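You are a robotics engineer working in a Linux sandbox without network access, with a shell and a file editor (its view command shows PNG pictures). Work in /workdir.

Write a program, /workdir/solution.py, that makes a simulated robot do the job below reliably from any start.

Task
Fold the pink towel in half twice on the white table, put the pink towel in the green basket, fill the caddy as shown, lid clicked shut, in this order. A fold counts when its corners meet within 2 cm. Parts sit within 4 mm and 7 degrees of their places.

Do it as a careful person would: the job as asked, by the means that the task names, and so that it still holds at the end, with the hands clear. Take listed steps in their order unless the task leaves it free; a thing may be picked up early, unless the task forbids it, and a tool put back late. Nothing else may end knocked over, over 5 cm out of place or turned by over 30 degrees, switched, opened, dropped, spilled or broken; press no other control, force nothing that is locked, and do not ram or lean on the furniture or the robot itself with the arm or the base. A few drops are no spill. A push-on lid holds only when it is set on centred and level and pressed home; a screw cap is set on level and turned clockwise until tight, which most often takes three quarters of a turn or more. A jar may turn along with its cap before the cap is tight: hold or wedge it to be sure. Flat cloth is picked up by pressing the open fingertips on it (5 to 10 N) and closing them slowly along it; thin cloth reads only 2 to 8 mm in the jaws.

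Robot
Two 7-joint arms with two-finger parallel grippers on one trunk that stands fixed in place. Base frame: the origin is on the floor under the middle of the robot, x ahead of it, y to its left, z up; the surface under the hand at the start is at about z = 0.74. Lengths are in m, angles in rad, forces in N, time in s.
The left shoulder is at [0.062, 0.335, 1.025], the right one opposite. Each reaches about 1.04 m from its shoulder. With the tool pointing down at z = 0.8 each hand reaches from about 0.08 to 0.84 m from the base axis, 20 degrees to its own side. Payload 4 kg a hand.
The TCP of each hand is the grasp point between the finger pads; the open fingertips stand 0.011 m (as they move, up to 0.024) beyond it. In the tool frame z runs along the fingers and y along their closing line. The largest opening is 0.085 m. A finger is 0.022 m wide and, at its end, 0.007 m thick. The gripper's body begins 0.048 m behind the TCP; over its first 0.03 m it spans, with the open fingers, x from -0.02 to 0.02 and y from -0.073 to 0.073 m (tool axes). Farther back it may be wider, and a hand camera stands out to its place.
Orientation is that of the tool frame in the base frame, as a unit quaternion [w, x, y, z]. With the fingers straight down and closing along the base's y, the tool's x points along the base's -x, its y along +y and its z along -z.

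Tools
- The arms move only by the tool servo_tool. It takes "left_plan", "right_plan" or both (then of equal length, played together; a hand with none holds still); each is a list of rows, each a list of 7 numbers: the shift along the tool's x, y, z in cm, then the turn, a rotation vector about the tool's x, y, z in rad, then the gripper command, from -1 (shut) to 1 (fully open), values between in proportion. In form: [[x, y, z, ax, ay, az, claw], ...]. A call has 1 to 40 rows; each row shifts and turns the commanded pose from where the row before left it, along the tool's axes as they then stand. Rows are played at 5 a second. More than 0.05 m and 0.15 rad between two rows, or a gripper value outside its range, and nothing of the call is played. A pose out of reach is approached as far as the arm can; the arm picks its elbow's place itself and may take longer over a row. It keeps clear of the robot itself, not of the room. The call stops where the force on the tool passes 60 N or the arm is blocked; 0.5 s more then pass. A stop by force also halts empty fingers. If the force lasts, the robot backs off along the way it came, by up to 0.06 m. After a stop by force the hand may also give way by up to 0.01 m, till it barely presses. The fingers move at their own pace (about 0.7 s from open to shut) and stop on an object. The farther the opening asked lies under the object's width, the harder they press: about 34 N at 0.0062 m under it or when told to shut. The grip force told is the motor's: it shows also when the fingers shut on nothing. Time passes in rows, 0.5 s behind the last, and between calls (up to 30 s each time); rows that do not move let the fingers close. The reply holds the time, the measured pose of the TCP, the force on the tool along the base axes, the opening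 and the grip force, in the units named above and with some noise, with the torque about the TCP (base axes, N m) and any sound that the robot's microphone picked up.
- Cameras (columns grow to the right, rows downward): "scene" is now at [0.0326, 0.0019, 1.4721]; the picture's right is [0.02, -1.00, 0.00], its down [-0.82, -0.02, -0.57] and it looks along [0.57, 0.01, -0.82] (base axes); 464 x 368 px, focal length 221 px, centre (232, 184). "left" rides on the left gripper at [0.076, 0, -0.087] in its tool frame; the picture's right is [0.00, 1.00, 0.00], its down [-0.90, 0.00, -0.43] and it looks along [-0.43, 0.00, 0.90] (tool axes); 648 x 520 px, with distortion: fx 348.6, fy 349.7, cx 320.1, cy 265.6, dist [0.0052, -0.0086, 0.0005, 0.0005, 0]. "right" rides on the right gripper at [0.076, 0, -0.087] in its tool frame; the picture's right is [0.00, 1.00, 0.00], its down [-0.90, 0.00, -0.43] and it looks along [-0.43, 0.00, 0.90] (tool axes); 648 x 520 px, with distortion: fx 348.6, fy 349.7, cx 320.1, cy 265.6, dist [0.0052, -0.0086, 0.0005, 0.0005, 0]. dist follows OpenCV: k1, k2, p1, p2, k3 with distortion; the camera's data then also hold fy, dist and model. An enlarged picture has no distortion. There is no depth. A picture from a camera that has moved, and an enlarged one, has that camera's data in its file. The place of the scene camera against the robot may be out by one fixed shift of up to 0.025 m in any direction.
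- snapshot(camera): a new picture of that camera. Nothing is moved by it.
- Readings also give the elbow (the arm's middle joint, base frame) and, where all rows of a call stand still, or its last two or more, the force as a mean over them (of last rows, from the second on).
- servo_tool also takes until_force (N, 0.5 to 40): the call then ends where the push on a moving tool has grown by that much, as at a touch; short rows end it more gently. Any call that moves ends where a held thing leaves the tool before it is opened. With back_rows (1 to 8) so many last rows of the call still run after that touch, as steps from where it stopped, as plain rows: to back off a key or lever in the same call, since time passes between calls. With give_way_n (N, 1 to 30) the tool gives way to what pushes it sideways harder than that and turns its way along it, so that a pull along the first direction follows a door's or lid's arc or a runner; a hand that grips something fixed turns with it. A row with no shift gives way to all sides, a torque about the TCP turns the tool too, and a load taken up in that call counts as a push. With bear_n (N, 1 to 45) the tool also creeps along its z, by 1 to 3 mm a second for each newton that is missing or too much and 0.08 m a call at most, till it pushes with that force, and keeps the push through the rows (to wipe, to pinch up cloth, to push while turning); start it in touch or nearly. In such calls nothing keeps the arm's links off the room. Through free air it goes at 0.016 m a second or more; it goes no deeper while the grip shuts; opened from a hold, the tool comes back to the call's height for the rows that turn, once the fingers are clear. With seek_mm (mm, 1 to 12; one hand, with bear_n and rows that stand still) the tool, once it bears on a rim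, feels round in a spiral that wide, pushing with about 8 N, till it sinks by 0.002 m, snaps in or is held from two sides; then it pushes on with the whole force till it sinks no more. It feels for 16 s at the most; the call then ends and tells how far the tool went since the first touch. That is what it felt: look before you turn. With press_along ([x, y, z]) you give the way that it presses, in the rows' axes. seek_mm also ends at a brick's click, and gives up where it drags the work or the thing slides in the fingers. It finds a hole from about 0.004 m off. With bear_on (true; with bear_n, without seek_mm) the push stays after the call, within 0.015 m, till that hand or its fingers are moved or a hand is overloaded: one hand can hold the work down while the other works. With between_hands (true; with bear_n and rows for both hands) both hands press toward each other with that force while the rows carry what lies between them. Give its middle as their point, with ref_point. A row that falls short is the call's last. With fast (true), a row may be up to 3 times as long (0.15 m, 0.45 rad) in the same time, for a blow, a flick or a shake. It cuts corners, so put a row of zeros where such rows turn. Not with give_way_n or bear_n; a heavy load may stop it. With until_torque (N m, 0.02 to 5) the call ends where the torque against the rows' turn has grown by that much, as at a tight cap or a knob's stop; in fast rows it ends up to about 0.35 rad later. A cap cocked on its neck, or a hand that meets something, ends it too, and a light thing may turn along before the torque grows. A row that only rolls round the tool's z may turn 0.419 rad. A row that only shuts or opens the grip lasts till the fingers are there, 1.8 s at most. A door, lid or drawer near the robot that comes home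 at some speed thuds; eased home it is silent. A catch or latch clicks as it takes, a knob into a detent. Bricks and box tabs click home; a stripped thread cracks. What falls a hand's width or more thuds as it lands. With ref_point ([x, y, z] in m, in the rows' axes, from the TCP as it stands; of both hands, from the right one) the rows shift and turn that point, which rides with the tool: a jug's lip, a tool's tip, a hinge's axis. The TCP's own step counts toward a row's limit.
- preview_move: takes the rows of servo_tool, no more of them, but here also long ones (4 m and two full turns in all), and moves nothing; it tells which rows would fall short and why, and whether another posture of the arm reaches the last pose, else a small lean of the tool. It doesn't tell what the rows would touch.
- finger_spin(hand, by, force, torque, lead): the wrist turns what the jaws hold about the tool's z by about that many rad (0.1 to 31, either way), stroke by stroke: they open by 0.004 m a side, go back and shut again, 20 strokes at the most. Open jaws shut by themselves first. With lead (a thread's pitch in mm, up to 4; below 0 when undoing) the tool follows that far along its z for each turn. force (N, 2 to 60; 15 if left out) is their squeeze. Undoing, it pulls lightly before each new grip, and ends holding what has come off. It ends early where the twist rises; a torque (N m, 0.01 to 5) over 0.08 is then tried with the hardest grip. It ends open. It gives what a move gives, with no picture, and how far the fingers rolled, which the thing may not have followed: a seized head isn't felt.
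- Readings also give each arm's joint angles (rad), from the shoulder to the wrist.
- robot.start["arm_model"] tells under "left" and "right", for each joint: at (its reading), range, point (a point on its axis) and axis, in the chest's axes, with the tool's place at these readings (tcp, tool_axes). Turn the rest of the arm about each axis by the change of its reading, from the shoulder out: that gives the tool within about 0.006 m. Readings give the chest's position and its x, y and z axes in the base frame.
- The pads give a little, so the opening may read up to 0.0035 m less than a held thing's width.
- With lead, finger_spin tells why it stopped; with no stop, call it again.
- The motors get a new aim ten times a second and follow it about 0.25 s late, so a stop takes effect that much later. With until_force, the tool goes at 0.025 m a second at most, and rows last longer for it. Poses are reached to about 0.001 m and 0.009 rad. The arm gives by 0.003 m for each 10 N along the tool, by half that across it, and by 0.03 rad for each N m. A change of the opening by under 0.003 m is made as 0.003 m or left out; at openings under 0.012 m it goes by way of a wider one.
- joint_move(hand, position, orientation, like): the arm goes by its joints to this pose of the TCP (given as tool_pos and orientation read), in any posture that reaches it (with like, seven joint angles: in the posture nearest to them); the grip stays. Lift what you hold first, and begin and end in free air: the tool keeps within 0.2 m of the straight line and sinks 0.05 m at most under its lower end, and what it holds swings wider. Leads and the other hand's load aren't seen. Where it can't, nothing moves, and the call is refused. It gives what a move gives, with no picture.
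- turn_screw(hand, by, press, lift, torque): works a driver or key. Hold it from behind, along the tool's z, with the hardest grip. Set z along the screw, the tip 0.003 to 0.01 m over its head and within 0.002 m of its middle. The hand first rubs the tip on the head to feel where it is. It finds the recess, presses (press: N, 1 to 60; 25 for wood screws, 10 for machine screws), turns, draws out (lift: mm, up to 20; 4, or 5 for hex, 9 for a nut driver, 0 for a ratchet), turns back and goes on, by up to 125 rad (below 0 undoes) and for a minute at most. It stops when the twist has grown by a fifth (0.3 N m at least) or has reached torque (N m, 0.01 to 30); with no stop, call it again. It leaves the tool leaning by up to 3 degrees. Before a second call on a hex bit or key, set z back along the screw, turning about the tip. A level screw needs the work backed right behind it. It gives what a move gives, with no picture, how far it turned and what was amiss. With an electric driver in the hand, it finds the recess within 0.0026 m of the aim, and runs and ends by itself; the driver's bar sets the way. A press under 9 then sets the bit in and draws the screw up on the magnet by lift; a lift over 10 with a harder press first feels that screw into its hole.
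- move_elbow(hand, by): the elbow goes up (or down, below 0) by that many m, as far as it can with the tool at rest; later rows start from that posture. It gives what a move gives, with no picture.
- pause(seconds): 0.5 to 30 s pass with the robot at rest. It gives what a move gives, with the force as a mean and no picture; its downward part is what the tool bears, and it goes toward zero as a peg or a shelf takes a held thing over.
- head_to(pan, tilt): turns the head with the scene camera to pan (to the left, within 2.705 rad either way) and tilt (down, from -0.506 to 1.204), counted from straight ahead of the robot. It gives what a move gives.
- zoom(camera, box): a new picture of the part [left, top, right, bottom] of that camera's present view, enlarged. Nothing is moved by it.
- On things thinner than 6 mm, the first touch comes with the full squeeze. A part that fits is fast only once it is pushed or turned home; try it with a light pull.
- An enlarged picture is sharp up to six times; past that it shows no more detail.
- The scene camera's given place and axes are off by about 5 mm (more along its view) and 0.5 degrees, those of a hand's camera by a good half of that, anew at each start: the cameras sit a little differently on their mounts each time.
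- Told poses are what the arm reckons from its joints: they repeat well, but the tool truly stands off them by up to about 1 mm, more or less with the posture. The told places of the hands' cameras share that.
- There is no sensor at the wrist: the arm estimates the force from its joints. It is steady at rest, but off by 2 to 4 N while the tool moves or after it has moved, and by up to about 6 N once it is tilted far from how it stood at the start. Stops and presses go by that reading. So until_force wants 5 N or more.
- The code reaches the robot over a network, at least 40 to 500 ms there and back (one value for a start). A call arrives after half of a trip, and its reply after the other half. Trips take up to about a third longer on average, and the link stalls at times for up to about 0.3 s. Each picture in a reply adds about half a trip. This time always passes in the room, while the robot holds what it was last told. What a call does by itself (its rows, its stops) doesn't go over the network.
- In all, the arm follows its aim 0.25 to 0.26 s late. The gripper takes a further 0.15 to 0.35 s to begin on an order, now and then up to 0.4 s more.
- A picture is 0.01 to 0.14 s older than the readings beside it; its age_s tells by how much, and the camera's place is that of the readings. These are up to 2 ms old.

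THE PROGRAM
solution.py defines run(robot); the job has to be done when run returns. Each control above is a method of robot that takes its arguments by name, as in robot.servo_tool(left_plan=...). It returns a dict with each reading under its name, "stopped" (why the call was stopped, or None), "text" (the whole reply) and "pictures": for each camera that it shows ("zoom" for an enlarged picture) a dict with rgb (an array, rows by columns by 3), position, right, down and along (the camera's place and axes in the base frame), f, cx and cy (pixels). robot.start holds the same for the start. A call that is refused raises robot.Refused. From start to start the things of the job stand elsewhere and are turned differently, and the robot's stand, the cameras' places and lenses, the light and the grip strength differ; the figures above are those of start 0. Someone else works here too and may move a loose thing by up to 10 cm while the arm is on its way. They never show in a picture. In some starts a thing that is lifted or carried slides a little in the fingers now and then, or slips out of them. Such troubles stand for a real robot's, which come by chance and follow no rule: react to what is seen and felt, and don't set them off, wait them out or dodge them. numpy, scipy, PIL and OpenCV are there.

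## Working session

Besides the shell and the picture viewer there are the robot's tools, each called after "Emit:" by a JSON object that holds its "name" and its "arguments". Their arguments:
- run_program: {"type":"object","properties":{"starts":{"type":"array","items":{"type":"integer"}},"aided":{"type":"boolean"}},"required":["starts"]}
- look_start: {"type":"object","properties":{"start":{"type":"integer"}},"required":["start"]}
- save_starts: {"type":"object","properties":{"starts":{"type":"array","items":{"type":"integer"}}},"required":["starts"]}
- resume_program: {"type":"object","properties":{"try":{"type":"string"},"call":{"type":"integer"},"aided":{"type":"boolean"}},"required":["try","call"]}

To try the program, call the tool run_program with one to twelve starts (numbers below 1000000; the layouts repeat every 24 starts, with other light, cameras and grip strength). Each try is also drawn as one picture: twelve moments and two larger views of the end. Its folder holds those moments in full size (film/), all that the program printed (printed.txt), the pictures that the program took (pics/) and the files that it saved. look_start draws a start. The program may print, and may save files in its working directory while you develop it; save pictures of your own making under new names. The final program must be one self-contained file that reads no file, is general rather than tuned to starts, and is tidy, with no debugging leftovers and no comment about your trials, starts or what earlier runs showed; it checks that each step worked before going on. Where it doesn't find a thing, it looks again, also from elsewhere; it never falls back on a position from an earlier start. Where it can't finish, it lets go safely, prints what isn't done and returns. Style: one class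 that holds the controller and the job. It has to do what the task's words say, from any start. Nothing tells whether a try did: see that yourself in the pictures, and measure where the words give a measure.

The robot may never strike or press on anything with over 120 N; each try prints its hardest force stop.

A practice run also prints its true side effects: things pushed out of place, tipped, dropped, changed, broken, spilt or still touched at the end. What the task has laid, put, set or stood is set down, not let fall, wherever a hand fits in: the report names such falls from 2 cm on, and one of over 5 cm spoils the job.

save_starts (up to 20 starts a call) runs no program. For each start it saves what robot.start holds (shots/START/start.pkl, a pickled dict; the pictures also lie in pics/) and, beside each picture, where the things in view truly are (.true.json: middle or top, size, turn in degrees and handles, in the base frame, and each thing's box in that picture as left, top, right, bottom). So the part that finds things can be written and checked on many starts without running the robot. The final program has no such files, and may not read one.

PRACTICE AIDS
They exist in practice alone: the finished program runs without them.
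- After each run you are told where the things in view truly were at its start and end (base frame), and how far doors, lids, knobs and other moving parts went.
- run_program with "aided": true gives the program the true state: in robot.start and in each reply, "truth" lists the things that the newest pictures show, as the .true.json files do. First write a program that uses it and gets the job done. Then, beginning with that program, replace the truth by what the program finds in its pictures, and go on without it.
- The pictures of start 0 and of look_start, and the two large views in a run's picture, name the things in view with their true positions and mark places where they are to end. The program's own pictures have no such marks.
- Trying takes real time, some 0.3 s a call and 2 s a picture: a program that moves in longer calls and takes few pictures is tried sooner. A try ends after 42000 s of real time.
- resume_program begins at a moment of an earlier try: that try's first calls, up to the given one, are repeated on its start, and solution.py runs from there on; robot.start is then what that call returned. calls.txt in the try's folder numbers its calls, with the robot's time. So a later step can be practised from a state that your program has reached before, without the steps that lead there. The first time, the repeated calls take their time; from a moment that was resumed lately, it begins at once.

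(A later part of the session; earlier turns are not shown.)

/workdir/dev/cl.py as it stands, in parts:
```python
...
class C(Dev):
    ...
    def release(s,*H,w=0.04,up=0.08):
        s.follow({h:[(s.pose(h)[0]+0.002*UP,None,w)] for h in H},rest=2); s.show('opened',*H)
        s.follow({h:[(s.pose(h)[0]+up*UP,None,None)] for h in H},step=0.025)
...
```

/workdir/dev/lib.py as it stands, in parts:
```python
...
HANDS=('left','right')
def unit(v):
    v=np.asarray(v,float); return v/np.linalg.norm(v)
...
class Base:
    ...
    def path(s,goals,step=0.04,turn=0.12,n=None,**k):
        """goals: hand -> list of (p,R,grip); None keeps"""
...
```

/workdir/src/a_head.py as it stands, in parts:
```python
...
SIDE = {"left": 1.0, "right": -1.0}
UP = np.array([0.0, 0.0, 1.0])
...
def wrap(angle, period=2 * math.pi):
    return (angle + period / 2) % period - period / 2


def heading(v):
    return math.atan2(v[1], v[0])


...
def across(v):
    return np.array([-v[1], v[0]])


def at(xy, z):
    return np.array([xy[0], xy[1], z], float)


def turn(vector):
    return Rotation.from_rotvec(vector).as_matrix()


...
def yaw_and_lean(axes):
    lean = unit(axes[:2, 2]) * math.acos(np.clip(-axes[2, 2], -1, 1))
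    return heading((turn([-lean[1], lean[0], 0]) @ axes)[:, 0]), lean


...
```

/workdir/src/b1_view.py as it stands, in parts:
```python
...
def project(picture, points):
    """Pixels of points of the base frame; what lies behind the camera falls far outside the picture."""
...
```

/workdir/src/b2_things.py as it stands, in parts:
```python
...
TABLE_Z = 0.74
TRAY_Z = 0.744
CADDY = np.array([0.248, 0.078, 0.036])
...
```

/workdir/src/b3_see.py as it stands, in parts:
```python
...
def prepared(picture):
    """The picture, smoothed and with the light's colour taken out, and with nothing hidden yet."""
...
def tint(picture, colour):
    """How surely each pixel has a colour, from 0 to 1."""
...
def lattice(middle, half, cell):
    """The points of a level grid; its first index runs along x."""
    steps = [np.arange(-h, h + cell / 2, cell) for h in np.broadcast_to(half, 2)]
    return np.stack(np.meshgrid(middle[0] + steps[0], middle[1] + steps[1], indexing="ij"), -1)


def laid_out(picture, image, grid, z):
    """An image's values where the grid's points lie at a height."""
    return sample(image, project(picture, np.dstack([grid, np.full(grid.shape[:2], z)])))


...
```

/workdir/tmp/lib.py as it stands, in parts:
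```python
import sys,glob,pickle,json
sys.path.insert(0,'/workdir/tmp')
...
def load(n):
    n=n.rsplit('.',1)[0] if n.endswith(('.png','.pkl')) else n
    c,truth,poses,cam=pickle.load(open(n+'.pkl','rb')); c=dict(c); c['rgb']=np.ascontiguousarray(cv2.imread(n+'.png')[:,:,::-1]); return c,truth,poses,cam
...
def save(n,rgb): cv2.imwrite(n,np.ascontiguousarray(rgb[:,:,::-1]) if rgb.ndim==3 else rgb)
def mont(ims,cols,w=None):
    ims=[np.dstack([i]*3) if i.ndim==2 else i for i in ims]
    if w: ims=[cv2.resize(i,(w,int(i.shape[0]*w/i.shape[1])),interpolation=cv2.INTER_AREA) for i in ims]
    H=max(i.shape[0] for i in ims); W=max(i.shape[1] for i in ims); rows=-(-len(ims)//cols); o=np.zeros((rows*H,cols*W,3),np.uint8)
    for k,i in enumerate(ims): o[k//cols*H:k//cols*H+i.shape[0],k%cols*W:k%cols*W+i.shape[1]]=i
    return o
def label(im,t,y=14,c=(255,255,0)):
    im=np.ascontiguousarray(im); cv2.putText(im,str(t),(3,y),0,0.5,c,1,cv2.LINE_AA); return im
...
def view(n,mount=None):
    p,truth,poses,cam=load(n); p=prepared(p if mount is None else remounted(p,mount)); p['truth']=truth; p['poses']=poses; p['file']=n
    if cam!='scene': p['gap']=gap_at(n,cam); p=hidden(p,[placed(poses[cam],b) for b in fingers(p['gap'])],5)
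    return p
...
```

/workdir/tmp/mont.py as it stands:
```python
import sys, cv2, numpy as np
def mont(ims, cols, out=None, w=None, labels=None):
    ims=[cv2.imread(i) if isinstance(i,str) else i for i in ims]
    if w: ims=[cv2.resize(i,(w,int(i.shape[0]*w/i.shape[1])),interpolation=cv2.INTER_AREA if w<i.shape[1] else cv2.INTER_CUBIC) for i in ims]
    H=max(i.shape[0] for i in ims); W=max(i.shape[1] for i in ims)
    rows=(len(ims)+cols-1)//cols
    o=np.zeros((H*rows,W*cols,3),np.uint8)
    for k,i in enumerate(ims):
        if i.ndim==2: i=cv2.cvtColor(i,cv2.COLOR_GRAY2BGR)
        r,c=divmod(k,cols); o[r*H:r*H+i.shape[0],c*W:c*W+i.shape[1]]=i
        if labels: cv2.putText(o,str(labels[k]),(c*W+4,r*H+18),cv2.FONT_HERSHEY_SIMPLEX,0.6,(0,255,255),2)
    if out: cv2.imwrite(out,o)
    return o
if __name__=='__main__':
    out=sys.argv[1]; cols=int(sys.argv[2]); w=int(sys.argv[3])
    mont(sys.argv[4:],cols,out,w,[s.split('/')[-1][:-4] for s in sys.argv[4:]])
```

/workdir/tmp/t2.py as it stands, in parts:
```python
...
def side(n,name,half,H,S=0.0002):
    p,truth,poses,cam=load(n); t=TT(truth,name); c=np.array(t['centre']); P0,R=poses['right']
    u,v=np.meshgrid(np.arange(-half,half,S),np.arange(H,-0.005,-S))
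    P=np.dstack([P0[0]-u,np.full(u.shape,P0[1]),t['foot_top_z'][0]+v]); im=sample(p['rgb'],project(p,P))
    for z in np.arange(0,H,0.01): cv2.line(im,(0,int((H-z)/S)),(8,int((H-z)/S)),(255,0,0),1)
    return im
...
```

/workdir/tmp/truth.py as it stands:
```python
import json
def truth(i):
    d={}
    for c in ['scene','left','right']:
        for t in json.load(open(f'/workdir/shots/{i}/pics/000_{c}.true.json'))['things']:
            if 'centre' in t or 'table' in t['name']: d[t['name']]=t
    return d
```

```bash
cd /workdir; for r in 022 023; do grep -vE 'pressed' runs/${r}_start9/log.txt | cut -c1-185; echo; done; python3 tmp/mont.py tmp/m.png 5 320 runs/022_start9/my/*_{pin,hang,laid,held,opened,flip,pin2,back,held2,fold2}.png runs/023_start9/my/*_{hang,laid,held2,relL,fold2}.png
```

```text
[0 148s r0] variant 0
[2 148s r2] fold1 [[0.415, -0.106, 0.76], [0.413, 0.134, 0.756], [0.407, 0.143, 0.743], [0.403, -0.112, 0.743]] open 0.53 top 0.76
[4 152s r11]   > servo_tool ['left hand out of reach, approached as far as the arm can: row 13 (row 13: joint 4 at its end (1 is at the shoulder); short by 0.016 m and 0.017 rad)']
[8 165s r93] closed r [0.4181, -0.0989, 0.7663] F [1.9, -3.1, 6.2] gap 0.0 22.8 elb [ 0.29 -0.23  1.36] q7 0.377
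[8 165s r93] closed l [0.5526, -0.0977, 0.7671] F [-2.3, 1.9, 5.4] gap 0.0109 27.9 elb [0.37 0.08 1.16] q7 0.047
[9 165s r97] pin [[0.435, -0.087, 0.748], [0.423, 0.13, 0.756], [0.417, 0.14, 0.743], [0.427, -0.094, 0.742]] open 0.44 top 0.779
[10 169s r147] hang l [0.4035, 0.0855, 1.0433] F [-0.3, -0.1, -0.5] gap 0.01 26.7 elb [0.16 0.26 1.43] q7 -1.211
[10 169s r147] hang r [0.4065, -0.0485, 1.044] F [1.2, -1.7, 0.5] gap 0.0 22.1 elb [ 0.24 -0.32  1.41] q7 1.717
[11 169s r151] hang [[0.421, 0.062, 0.924], [0.338, 0.048, 0.782], [0.357, 0.046, 0.758], [0.417, 0.083, 0.881]] open 0.14 top 1.041
[13 174s r199] laid [[0.625, 0.067, 0.743], [0.44, 0.034, 0.756], [0.424, 0.041, 0.743], [0.569, 0.096, 0.743]] open 0.4 top 0.786
[14 179s r244] flipped l [0.4121, 0.0872, 0.7961] F [2.3, -0.1, -0.6] gap 0.01 26.2 elb [0.28 0.19 1.36] q7 -0.986
[14 179s r244] flipped r [0.4152, -0.0486, 0.796] F [0.8, -0.9, 2.9] gap 0.0 22.5 elb [ 0.35 -0.28  1.32] q7 1.782
[15 179s r247] held [[0.485, 0.021, 0.786], [0.396, 0.027, 0.752], [0.385, 0.037, 0.743], [0.518, 0.072, 0.758]] open 0.23 top 0.794
[17 180s r262] opened [[0.487, 0.019, 0.786], [0.397, 0.026, 0.751], [0.385, 0.036, 0.743], [0.519, 0.073, 0.757]] open 0.23 top 0.811
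[19 183s r273] flip [[0.481, 0.021, 0.786], [0.396, 0.026, 0.75], [0.385, 0.036, 0.743], [0.519, 0.073, 0.758]] open 0.25 top 0.786
[24 218s r591] closed l [0.5142, 0.0317, 0.769] F [-2.0, 0.4, 5.3] gap 0.0325 15.0 elb [0.32 0.2  1.33] q7 0.291
[24 218s r591] closed r [0.515, -0.1036, 0.7662] F [1.3, -2.0, 9.2] gap 0.0 21.4 elb [ 0.33 -0.26  1.34] q7 0.511
[25 218s r596] pin2 [[0.503, 0.043, 0.768], [0.42, 0.026, 0.752], [0.406, 0.031, 0.743], [0.518, 0.09, 0.759]] open 0.23 top 0.784
[27 222s r633] back [[0.643, -0.095, 0.747], [0.593, -0.015, 0.748], [0.579, -0.016, 0.743], [0.656, 0.079, 0.856]] open 0.3 top 0.88
[29 225s r658] held2 [[0.599, -0.117, 0.745], [0.577, -0.023, 0.747], [0.563, -0.019, 0.743], [0.58, 0.017, 0.779]] open 0.29 top 0.789
[30 227s r678] opened l [0.6, -0.0304, 0.7927] F [0.5, 0.0, -1.0] gap 0.0496 0.0 elb [0.34 0.17 1.29] q7 0.278
[30 227s r678] opened r [0.6014, -0.1652, 0.7905] F [2.5, -2.0, -0.1] gap 0.0503 0.1 elb [ 0.35 -0.31  1.33] q7 0.682
[34 231s r701] fold2 [[0.599, -0.114, 0.745], [0.58, -0.02, 0.748], [0.566, -0.016, 0.743], [0.577, -0.057, 0.749]] open 0.32 top 0.793
[34 231s r701] ERR2 0.10342630226397927 0.10340696301506974

[0 148s r0] variant 1
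[2 148s r3] fold1 [[0.415, -0.106, 0.76], [0.413, 0.134, 0.756], [0.407, 0.143, 0.743], [0.403, -0.112, 0.743]] open 0.53 top 0.76
[7 171s r112] closed l [0.4211, -0.0981, 0.7664] F [4.5, -0.3, 1.8] gap 0.0041 27.6 elb [0.21 0.02 1.27] q7 -1.918
[7 171s r112] closed r [0.553, -0.0985, 0.7666] F [-1.8, -0.6, 10.8] gap 0.0092 27.6 elb [ 0.4  -0.26  1.26] q7 2.15
[8 171s r116] pin [[0.418, -0.102, 0.748], [0.417, 0.123, 0.756], [0.411, 0.131, 0.743], [0.412, -0.106, 0.743]] open 0.43 top 0.769
[9 175s r158] hang l [0.4329, 0.0841, 1.0446] F [-1.2, -1.0, -2.6] gap 0.0032 27.9 elb [0.12 0.31 1.44] q7 0.278
[9 175s r158] hang r [0.4336, -0.0458, 1.043] F [3.0, 0.8, 0.8] gap 0.008 26.3 elb [ 0.12 -0.28  1.44] q7 0.267
[10 175s r160] hang [[0.427, 0.09, 1.027], [0.461, 0.089, 0.829], [0.425, 0.053, 0.787], [0.425, 0.092, 1.024]] open 0.11 top 1.045
[12 180s r210] laid [[0.688, 0.091, 0.784], [0.553, 0.082, 0.743], [0.498, 0.056, 0.745], [0.687, 0.093, 0.781]] open 0.41 top 0.803
[12 180s r210] free [0.5255 0.069 ] [ 0.5225 -0.0135]
[14 183s r243] held2 [[0.532, 0.058, 0.77], [0.571, 0.081, 0.743], [0.512, 0.068, 0.745], [0.53, 0.06, 0.767]] open 0.26 top 0.79
[15 185s r260] opened l [0.5377, 0.054, 0.7883] F [0.4, 0.7, -1.7] gap 0.05 0.0 elb [0.32 0.23 1.34] q7 0.312
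[15 185s r260] opened r [0.5371, -0.0814, 0.7888] F [2.5, -2.4, 1.5] gap 0.0503 0.2 elb [ 0.31 -0.22  1.34] q7 0.689
[19 189s r277] fold2 [[0.522, 0.052, 0.758], [0.571, 0.081, 0.743], [0.512, 0.068, 0.745], [0.524, 0.064, 0.753]] open 0.27 top 0.785
[19 189s r277] ERR2 0.060448325038829596 0.060415229867972806
```

View /workdir/tmp/m.png

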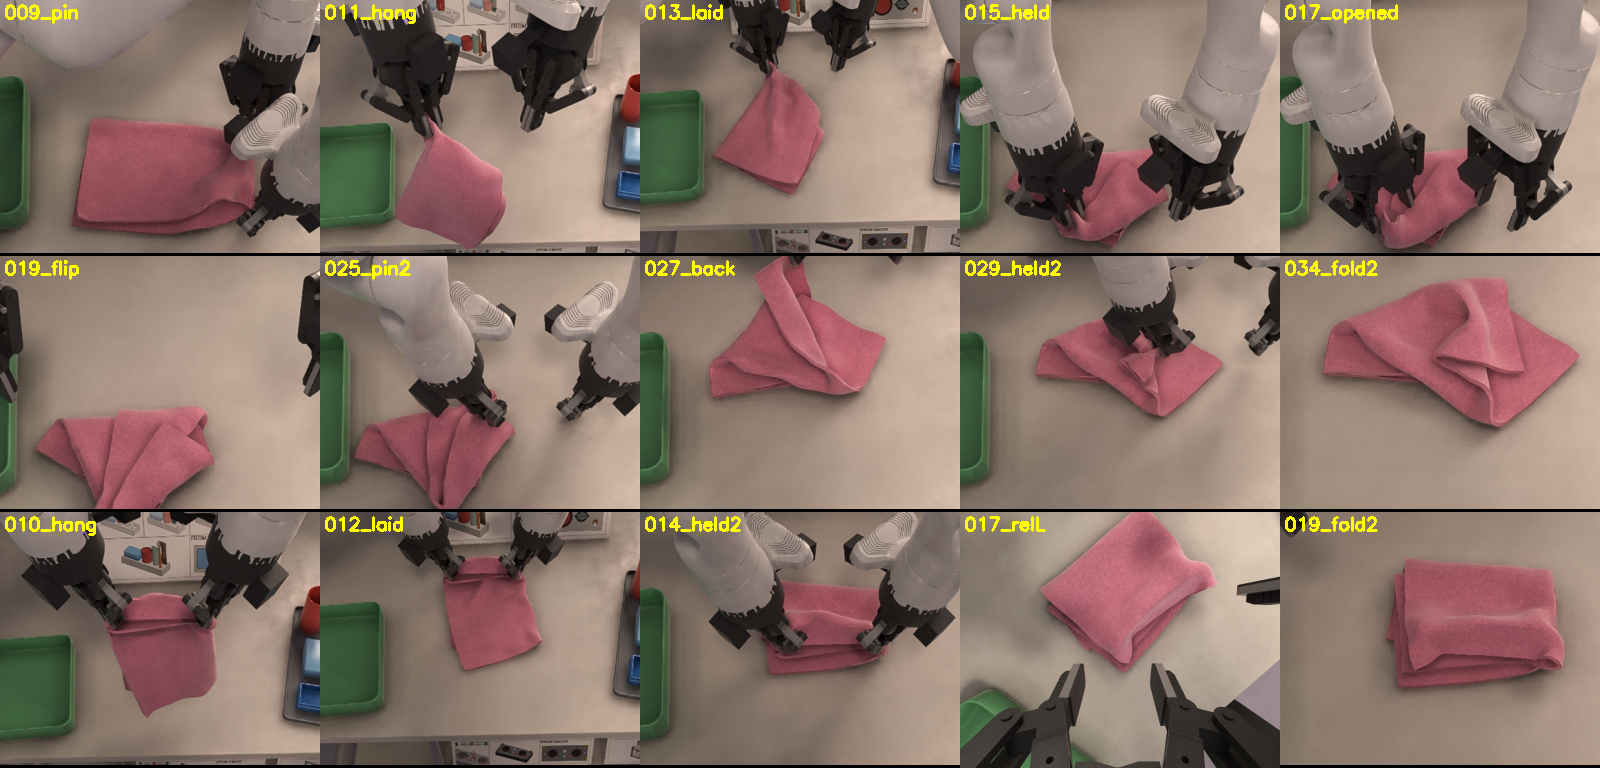

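```bash
cd /workdir
python3 tmp/zone.py; python3 -c "
import sys; sys.path.insert(0,'tmp')
from truth import truth
T=truth(0)
for n in ('green basket','grey toiletries tray','wash caddy leaflet'): print(T[n])"
```

```text
{'name': 'green basket', 'centre': [0.473, 0.22, 0.76], 'size': [0.25, 0.22, 0.04], 'yaw': -94.0, 'tilt': 0, 'foot_top_z': [0.74, 0.78]}
{'name': 'grey toiletries tray', 'centre': [0.521, -0.319, 0.762], 'size': [0.24, 0.3, 0.044], 'yaw': -102.0, 'tilt': 0, 'foot_top_z': [0.74, 0.784], 'box': [244, 13, 548, 339]}
{'name': 'wash caddy leaflet', 'centre': [0.867, -0.018, 0.873], 'size': [0.42, 0.193, 0.265], 'yaw': -95.0, 'tilt': 0, 'foot_top_z': [0.74, 1.005], 'box': [409, 384, 657, 538]}
```

View /workdir/tmp/a.png

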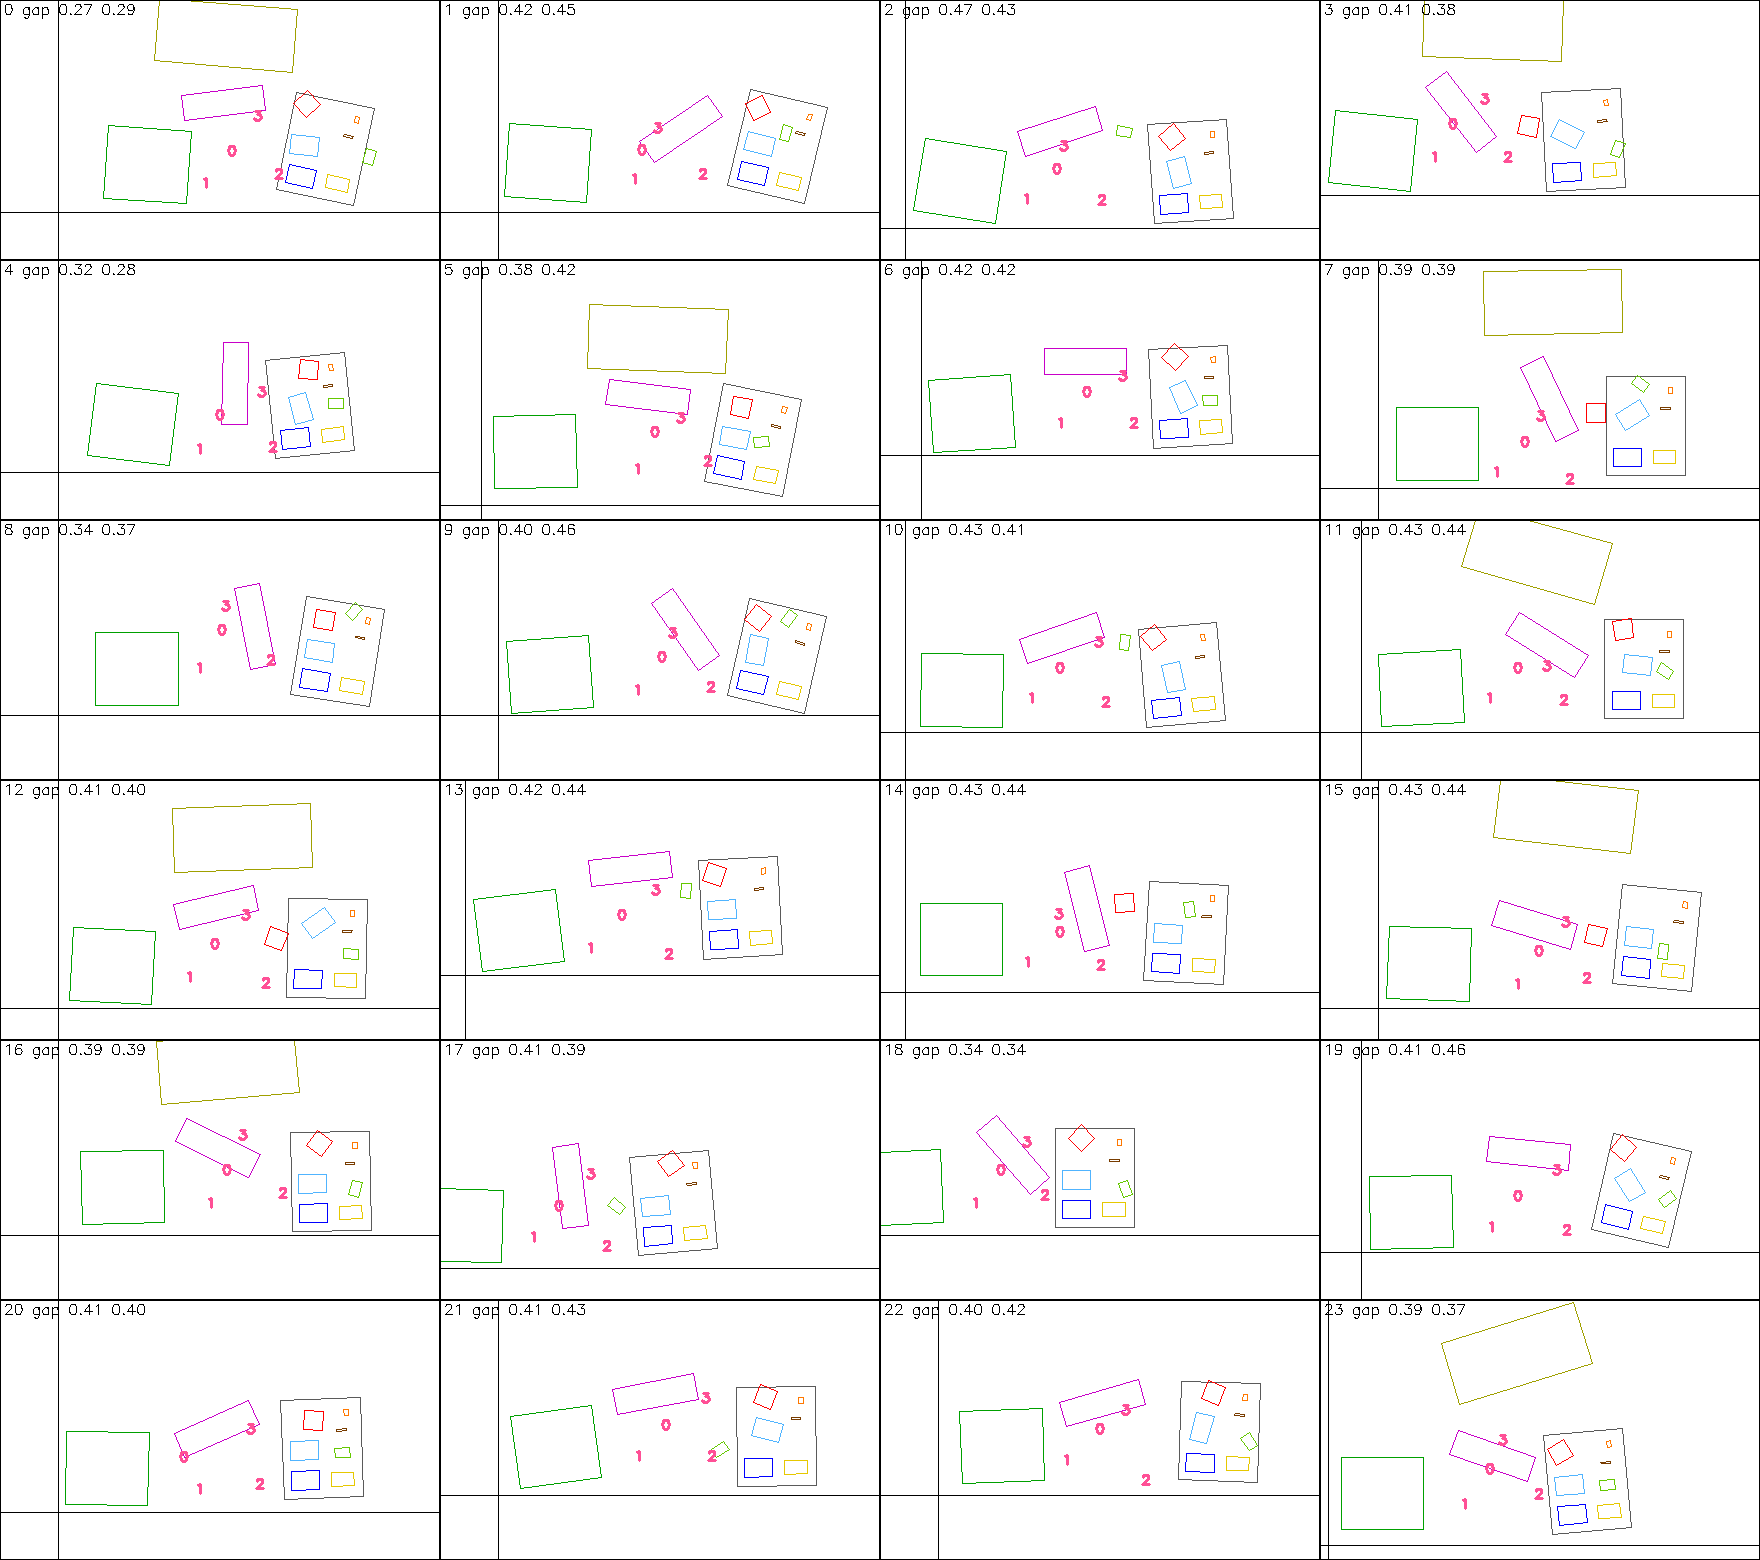

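```bash
cd /workdir && cat > tmp/t5.py <<'EOF'
import sys; sys.path.insert(0,'tmp')
from lib import *
def moves(d):
    L=[]; f=open(d+'/moves.pkl','rb')
    while True:
        try: L.append(pickle.load(f))
        except EOFError: return L
def geo(r,h):
    w,x,y,z=r[h+'_orientation']; R=Rotation.from_quat([x,y,z,w]).as_matrix(); S=np.array([0.06,0.33*SIDE[h],1.025]); W=np.array(r[h+'_tool_pos'])-0.3095*R[:,2]-S; E=np.array(r[h+'_elbow'])-S
    u=unit(W); left=unit(np.cross(UP,u)); up=np.cross(u,left)
    return math.atan2(E@left,E@up),yaw_and_lean(R)[0],heading(W),np.linalg.norm(W),r[h+'_joint angles'],E[1]+S[1],math.acos(unit(W-E)@R[:,2])
rows=[]
for f in sorted(glob.glob('runs/*/moves.pkl')):
    L=moves(f[:-10])
    for a,b in zip(L,L[1:]):
        if b[1]=='move_elbow': print(f,b[0],b[2],geo(a[4],b[2]['hand'])[0],geo(b[4],b[2]['hand'])[0],b[4]['time']-a[4]['time'])
        if b[1]!='servo_tool': continue
        for h in HANDS:
            if h+'_plan' in b[2]:
                g0,g1=geo(a[4],h),geo(b[4],h)
                rows.append((SIDE[h],g0[0],g1[0]-g0[0],SIDE[h]*(g0[4][6]-g1[4][6]),wrap(g1[2]-g0[2]),g0[3],g1[3],g1[5],g1[6],g1[4][5],wrap(g1[1]-g0[1])))
A=np.array(rows); print(len(A))
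for sd in (1,-1):
    B=A[A[:,0]==sd]; X=np.column_stack([B[:,3],B[:,4],B[:,1],np.ones(len(B))]); c=np.linalg.lstsq(X,B[:,2],rcond=None)[0]; print(sd,c,np.std(B[:,2]),np.std(B[:,2]-X@c))
B=A[(A[:,0]==1)&(np.abs(A[:,2])>0.2)]; print(len(B)); print(B[::max(1,len(B)//28),1:].round(2))
print(np.abs(A[:,8]-np.abs(A[:,9])).max())
EOF
python3 tmp/t5.py; python3 - <<'EOF'
import pickle
s=pickle.load(open('/workdir/shots/0/start.pkl','rb')); print([j['range'] for j in s['arm_model']['left']['joints']] if 'joints' in s['arm_model']['left'] else s['arm_model']['left'].keys()); print(s.keys())
for i in range(24):
    s=pickle.load(open('/workdir/shots/%d/start.pkl'%i,'rb')); print(i,s['head pan, tilt'],s['left_tool_pos'],s['right_tool_pos'],s['chest position'][2],end=' | ' if i%2==0 else '\n')
EOF
```

```text
1480
1 [-0.0964 -0.108  -0.2835  0.0079] 0.0879624793083993 0.06715201935827209
-1 [-0.1511 -0.1717 -0.0387  0.0022] 0.1391478987116524 0.09839707210877201
3
[[-0.13  0.22 -2.2   0.54  0.57  0.5   0.31  0.97  0.98 -1.57]
 [-0.13  0.23 -0.51  0.4   0.57  0.39  0.25  0.31  0.3   0.05]
 [ 0.69 -0.56  0.   -0.    0.74  0.7   0.08  1.45  1.45 -0.03]]
0.02069945485042024
dict_keys(['at', 'range', 'point', 'axis', 'slides', 'tcp', 'tool_axes'])
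dict_keys(['stopped', 'text', 'time', 'left_tool_pos', 'left_orientation', 'left_force', 'left_wrist_torque', 'left_opening', 'left_gripper_force', 'left_joint angles', 'left_elbow', 'right_tool_pos', 'right_orientation', 'right_force', 'right_wrist_torque', 'right_opening', 'right_gripper_force', 'right_joint angles', 'right_elbow', 'chest position', 'chest axes', 'head pan, tilt', 'pictures', 'arm_model'])
0 [0.021, 0.958] [0.5417, 0.0429, 1.0979] [0.4883, -0.3762, 1.0128] 1.0247 | 1 [0.028, 0.944] [0.447, 0.1067, 1.034] [0.5076, -0.3837, 1.0234] 1.0246
2 [0.159, 0.991] [0.4224, 0.1829, 1.0771] [0.4405, -0.1345, 1.0682] 1.0247 | 3 [0.304, 0.934] [0.514, 0.3132, 1.0011] [0.4527, -0.0805, 1.0287] 1.0249
4 [0.124, 0.848] [0.4441, 0.1202, 1.0636] [0.4475, -0.3078, 1.0988] 1.0249 | 5 [0.086, 1.075] [0.4398, 0.1331, 1.0675] [0.4548, -0.2982, 1.0983] 1.0246
6 [0.119, 0.988] [0.4336, 0.1528, 1.0945] [0.4581, -0.293, 1.0986] 1.0248 | 7 [0.044, 1.038] [0.5266, 0.134, 1.0226] [0.4624, -0.286, 1.0567] 1.0247
8 [0.017, 0.909] [0.4565, 0.06, 1.0221] [0.5076, -0.3678, 1.0368] 1.0249 | 9 [-0.024, 1.093] [0.4488, 0.0993, 1.0416] [0.4656, -0.3809, 1.0532] 1.0247
10 [0.175, 0.983] [0.4953, 0.2244, 1.0375] [0.5141, -0.1774, 1.0088] 1.0247 | 11 [0.082, 0.956] [0.5271, 0.1318, 1.0259] [0.4663, -0.2786, 1.02] 1.0248
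12 [0.007, 1.183] [0.5241, 0.1436, 0.9951] [0.4679, -0.2762, 1.052] 1.0248 | 13 [0.195, 0.967] [0.4699, 0.2726, 1.0926] [0.4211, -0.1848, 1.093] 1.0249
14 [0.18, 0.97] [0.4351, 0.1483, 1.0756] [0.5005, -0.2116, 1.029] 1.025 | 15 [0.058, 1.169] [0.5211, 0.1542, 0.9989] [0.489, -0.3808, 1.0411] 1.0249
16 [-0.019, 0.944] [0.5259, 0.1374, 1.0249] [0.5414, -0.4276, 1.0237] 1.0249 | 17 [-0.026, 0.981] [0.4339, 0.4536, 1.0577] [0.3742, 0.037, 1.0921] 1.0248
18 [-0.012, 0.937] [0.5032, 0.544, 1.0213] [0.4548, -0.0634, 1.0847] 1.0248 | 19 [0.07, 0.934] [0.4437, 0.1195, 1.0444] [0.5345, -0.3245, 1.0049] 1.025
20 [0.093, 0.97] [0.5249, 0.1409, 0.9967] [0.4715, -0.2703, 1.0425] 1.0247 | 21 [0.066, 0.922] [0.5225, 0.15, 1.0023] [0.4501, -0.305, 1.0415] 1.0249
22 [-0.047, 0.939] [0.457, 0.0523, 1.0156] [0.4724, -0.27, 1.0799] 1.0248 | 23 [0.387, 1.068] [0.4916, 0.2331, 1.037] [0.4453, -0.1149, 1.0691] 1.0248
```

```bash
cd /workdir && cat > src/b4_cloth.py <<'EOF'
def patches(picture, colour, middle, half, z, cell=0.001):
    """The outlines of a colour's patches on a level, largest first, each with whether its points are true edges."""
    grid = lattice(middle, half, cell)
    mask = cv2.GaussianBlur(laid_out(picture, tint(picture, colour), grid, z), (0, 0), 0.001 / cell) > 0.5
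    seen = cv2.erode(np.uint8(laid_out(picture, picture["open"], grid, z) > 0.99), np.ones((5, 5)), borderValue=0)
    disc = cv2.getStructuringElement(cv2.MORPH_ELLIPSE, (int(0.004 / cell) | 1,) * 2)
    mask = cv2.morphologyEx(cv2.morphologyEx(np.uint8(mask), cv2.MORPH_CLOSE, disc), cv2.MORPH_OPEN, disc)
    rings = sorted(cv2.findContours(mask, cv2.RETR_EXTERNAL, cv2.CHAIN_APPROX_NONE)[0], key=cv2.contourArea, reverse=True)
    return [(grid[ring[:, 0, 1], ring[:, 0, 0]], seen[ring[:, 0, 1], ring[:, 0, 0]] > 0)
            for ring in rings if cv2.contourArea(ring) * cell ** 2 > 0.001]


def area(outline):
    return cv2.contourArea(np.float32(outline))


def bounding_box(outline):
    """The middle of the smallest rectangle round an outline, its size along about x and about y, and its yaw."""
    corners = cv2.boxPoints(cv2.minAreaRect(np.float32(outline * 1000))) / 1000
    yaw = wrap(heading(corners[1] - corners[0]), math.pi / 2)
    return corners.mean(0).astype(float), np.ptp(corners @ turn([0, 0, yaw])[:2, :2], axis=0), yaw


def corners_of(outline, seen, arm=0.036):
    """An outline's outer corners: the tip, the way inward, the angle, and how far its sides are from straight."""
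    run = np.concatenate([[0], np.cumsum(np.linalg.norm(np.diff(outline[::3], axis=0), axis=1))])
    along = np.arange(0, run[-1], 0.002)
    points = np.column_stack([np.interp(along, run, values) for values in outline[::3].T])
    seen = np.interp(along, run, seen[::3]) > 0.99
    count = int(arm / 0.002)
    before, after = np.roll(points, count, 0) - points, np.roll(points, -count, 0) - points
    sense = np.sign(cv2.contourArea(np.float32(points), True))
    angles = np.arctan2(sense * (after[:, 0] * before[:, 1] - after[:, 1] * before[:, 0]),
                        np.sum(before * after, 1)) % (2 * math.pi)
    found = []
    for i in np.flatnonzero((angles <= ndimage.minimum_filter1d(angles, count | 1, mode="wrap")) & (angles < 2.4)):
        if not seen[(i + np.arange(-count * 2 // 3, count * 2 // 3)) % len(points)].all():
            continue
        sides = [points[(i + k * np.arange(3, count + 1)) % len(points)] for k in (-1, 1)]
        middles = [side.mean(0) for side in sides]
        ways = [np.linalg.svd(side - middle)[2][0] for side, middle in zip(sides, middles)]
        ways = [line * np.sign(line @ (middle - points[i])) for line, middle in zip(ways, middles)]
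        tip = middles[0] + ways[0] * np.linalg.lstsq(np.column_stack([ways[0], -ways[1]]), middles[1] - middles[0],
                                                     rcond=None)[0][0]
        blunt = np.linalg.norm(tip - points[i])
        found.append(SimpleNamespace(
            tip=points[i] + unit(tip - points[i]) * min(blunt, 0.004), inward=unit(ways[0] + ways[1]),
            angle=math.acos(np.clip(ways[0] @ ways[1], -1, 1)),
            flaw=max(np.std((side - middle) @ across(line)) for side, middle, line in zip(sides, middles, ways))
            + 0.2 * max(blunt - 0.004, 0)))
    return found


def towel_in(picture, middle, half, z=CLOTH_Z):
    """The towel's outline near a place and its corners."""
    found = patches(picture, "pink", middle, half, z)
    found = [patch for patch in found if area(patch[0]) > 0.2 * area(found[0][0])]
    return (found[0][0] if found else None), [corner for patch in found for corner in corners_of(*patch)]


EOF
sed -i 's/^TRAY_Z = 0.744$/TRAY_Z = 0.744\nCLOTH_Z = 0.744/' src/b2_things.py
cat > tmp/t6.py <<'EOF'
import sys; sys.path.insert(0,'tmp')
from lib import *
import time
def show(p,middle,half,tag,K=None):
    t=time.time(); out,cs=towel_in(p,middle,half); t=time.time()-t
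    im=p['rgb'].copy(); S=1
    if out is not None:
        for u,v in project(p,np.column_stack([out,np.full(len(out),CLOTH_Z)]))[::3]: cv2.circle(im,(int(u),int(v)),0,(255,255,0),-1)
    for c in cs:
        a,b=project(p,[at(c.tip,CLOTH_Z),at(c.tip+0.03*c.inward,CLOTH_Z)]).astype(int); cv2.line(im,tuple(map(int,a)),tuple(map(int,b)),(0,255,255),1); cv2.putText(im,'%d %.1f'%(math.degrees(c.angle),c.flaw*1000),tuple(map(int,a)),0,0.45,(0,0,255),1,cv2.LINE_AA)
    return label(im,tag)
if __name__=='__main__':
    ims=[]
    for f in sys.argv[1:]:
        p=view(f) if os.path.exists(f.split('/my/')[0]+'/moves.pkl') else prepared(load(f)[0]) if 0 else prepared(load(f)[0])
        ims.append(show(p,[0.52,0.05],0.35,f.split('/')[1][:3]+f.split('start')[1].replace('/my','')))
    save('tmp/m.png',mont(ims,4,430))
EOF
sed -i 's/^import sys,glob,pickle,json/import sys,glob,pickle,json,os/' tmp/lib.py
python3 tmp/t6.py runs/009_start{1,9,20,18}/my/004_start.png runs/008_start{5,11,16}/my/004_start.png runs/009_start{1,9,20}/my/*_{tip,diaglaid}.png runs/009_start{1,20}/my/*_laid.png runs/009_start20/my/*_fold1.png
```

```text
Traceback (most recent call last):
  File "/workdir/tmp/t6.py", line 15, in <module>
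    p=view(f) if os.path.exists(f.split('/my/')[0]+'/moves.pkl') else prepared(load(f)[0]) if 0 else prepared(load(f)[0])
                                                                                                              ~~~~^^^
  File "/workdir/tmp/lib.py", line 8, in load
    c,truth,poses,cam=pickle.load(open(n+'.pkl','rb')); c=dict(c); c['rgb']=np.ascontiguousarray(cv2.imread(n+'.png')[:,:,::-1]); return c,truth,poses,cam
                                  ~~~~^^^^^^^^^^^^^^^
FileNotFoundError: [Errno 2] No such file or directory: 'runs/009_start18/my/004_start.pkl'
```

View /workdir/tmp/m.png

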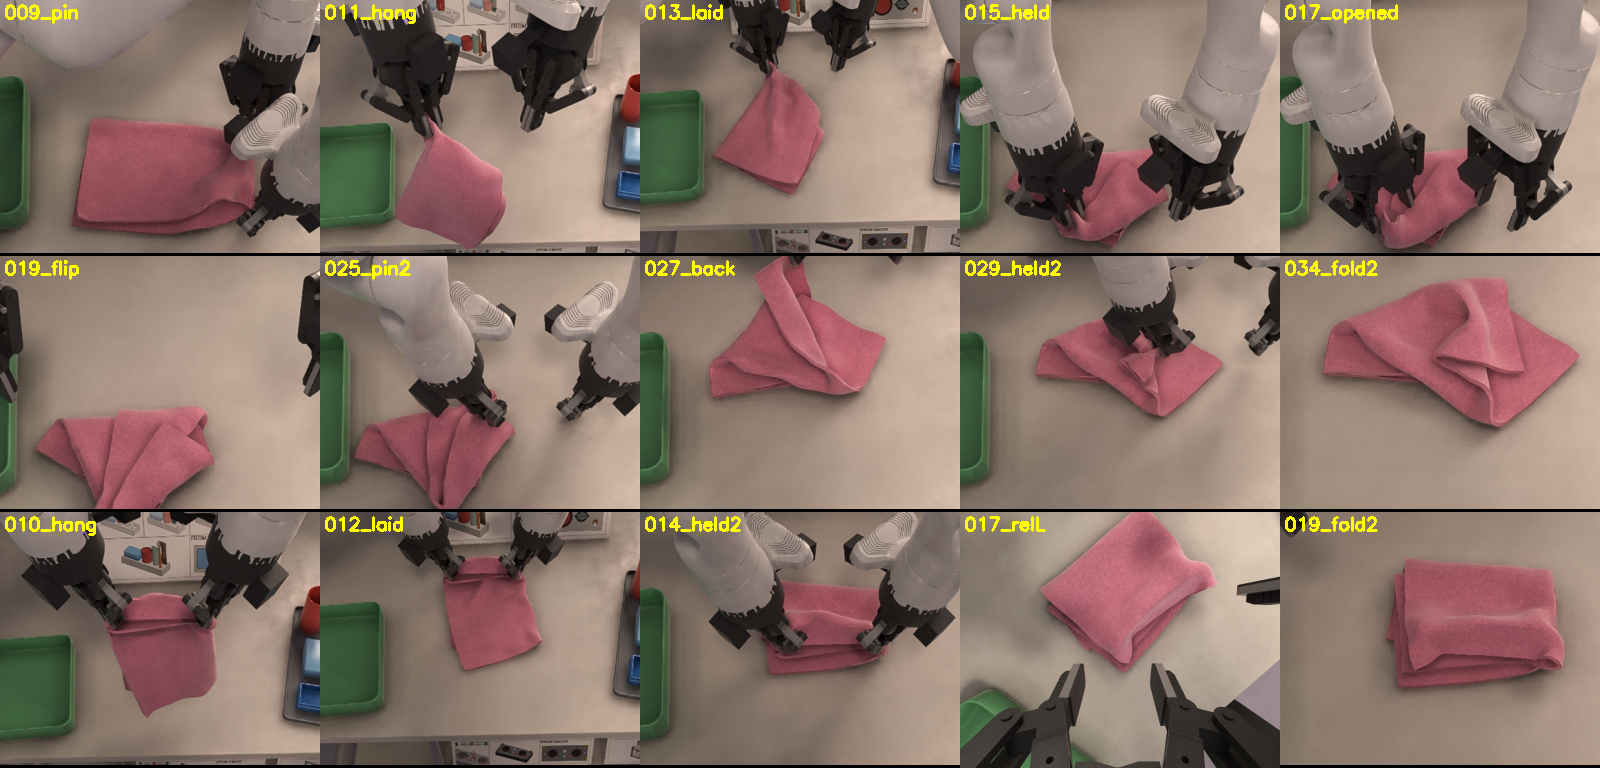

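```bash
cd /workdir && python3 tmp/t6.py $(ls runs/009_start{1,9,20,91,115}/my/*_start.png runs/008_start{5,11,16}/my/*_start.png runs/009_start{1,9,20}/my/*_{tip,diaglaid}.png runs/009_start{1,20}/my/*_laid.png 2>/dev/null | head -16) && echo ok
```

```text
ok
```

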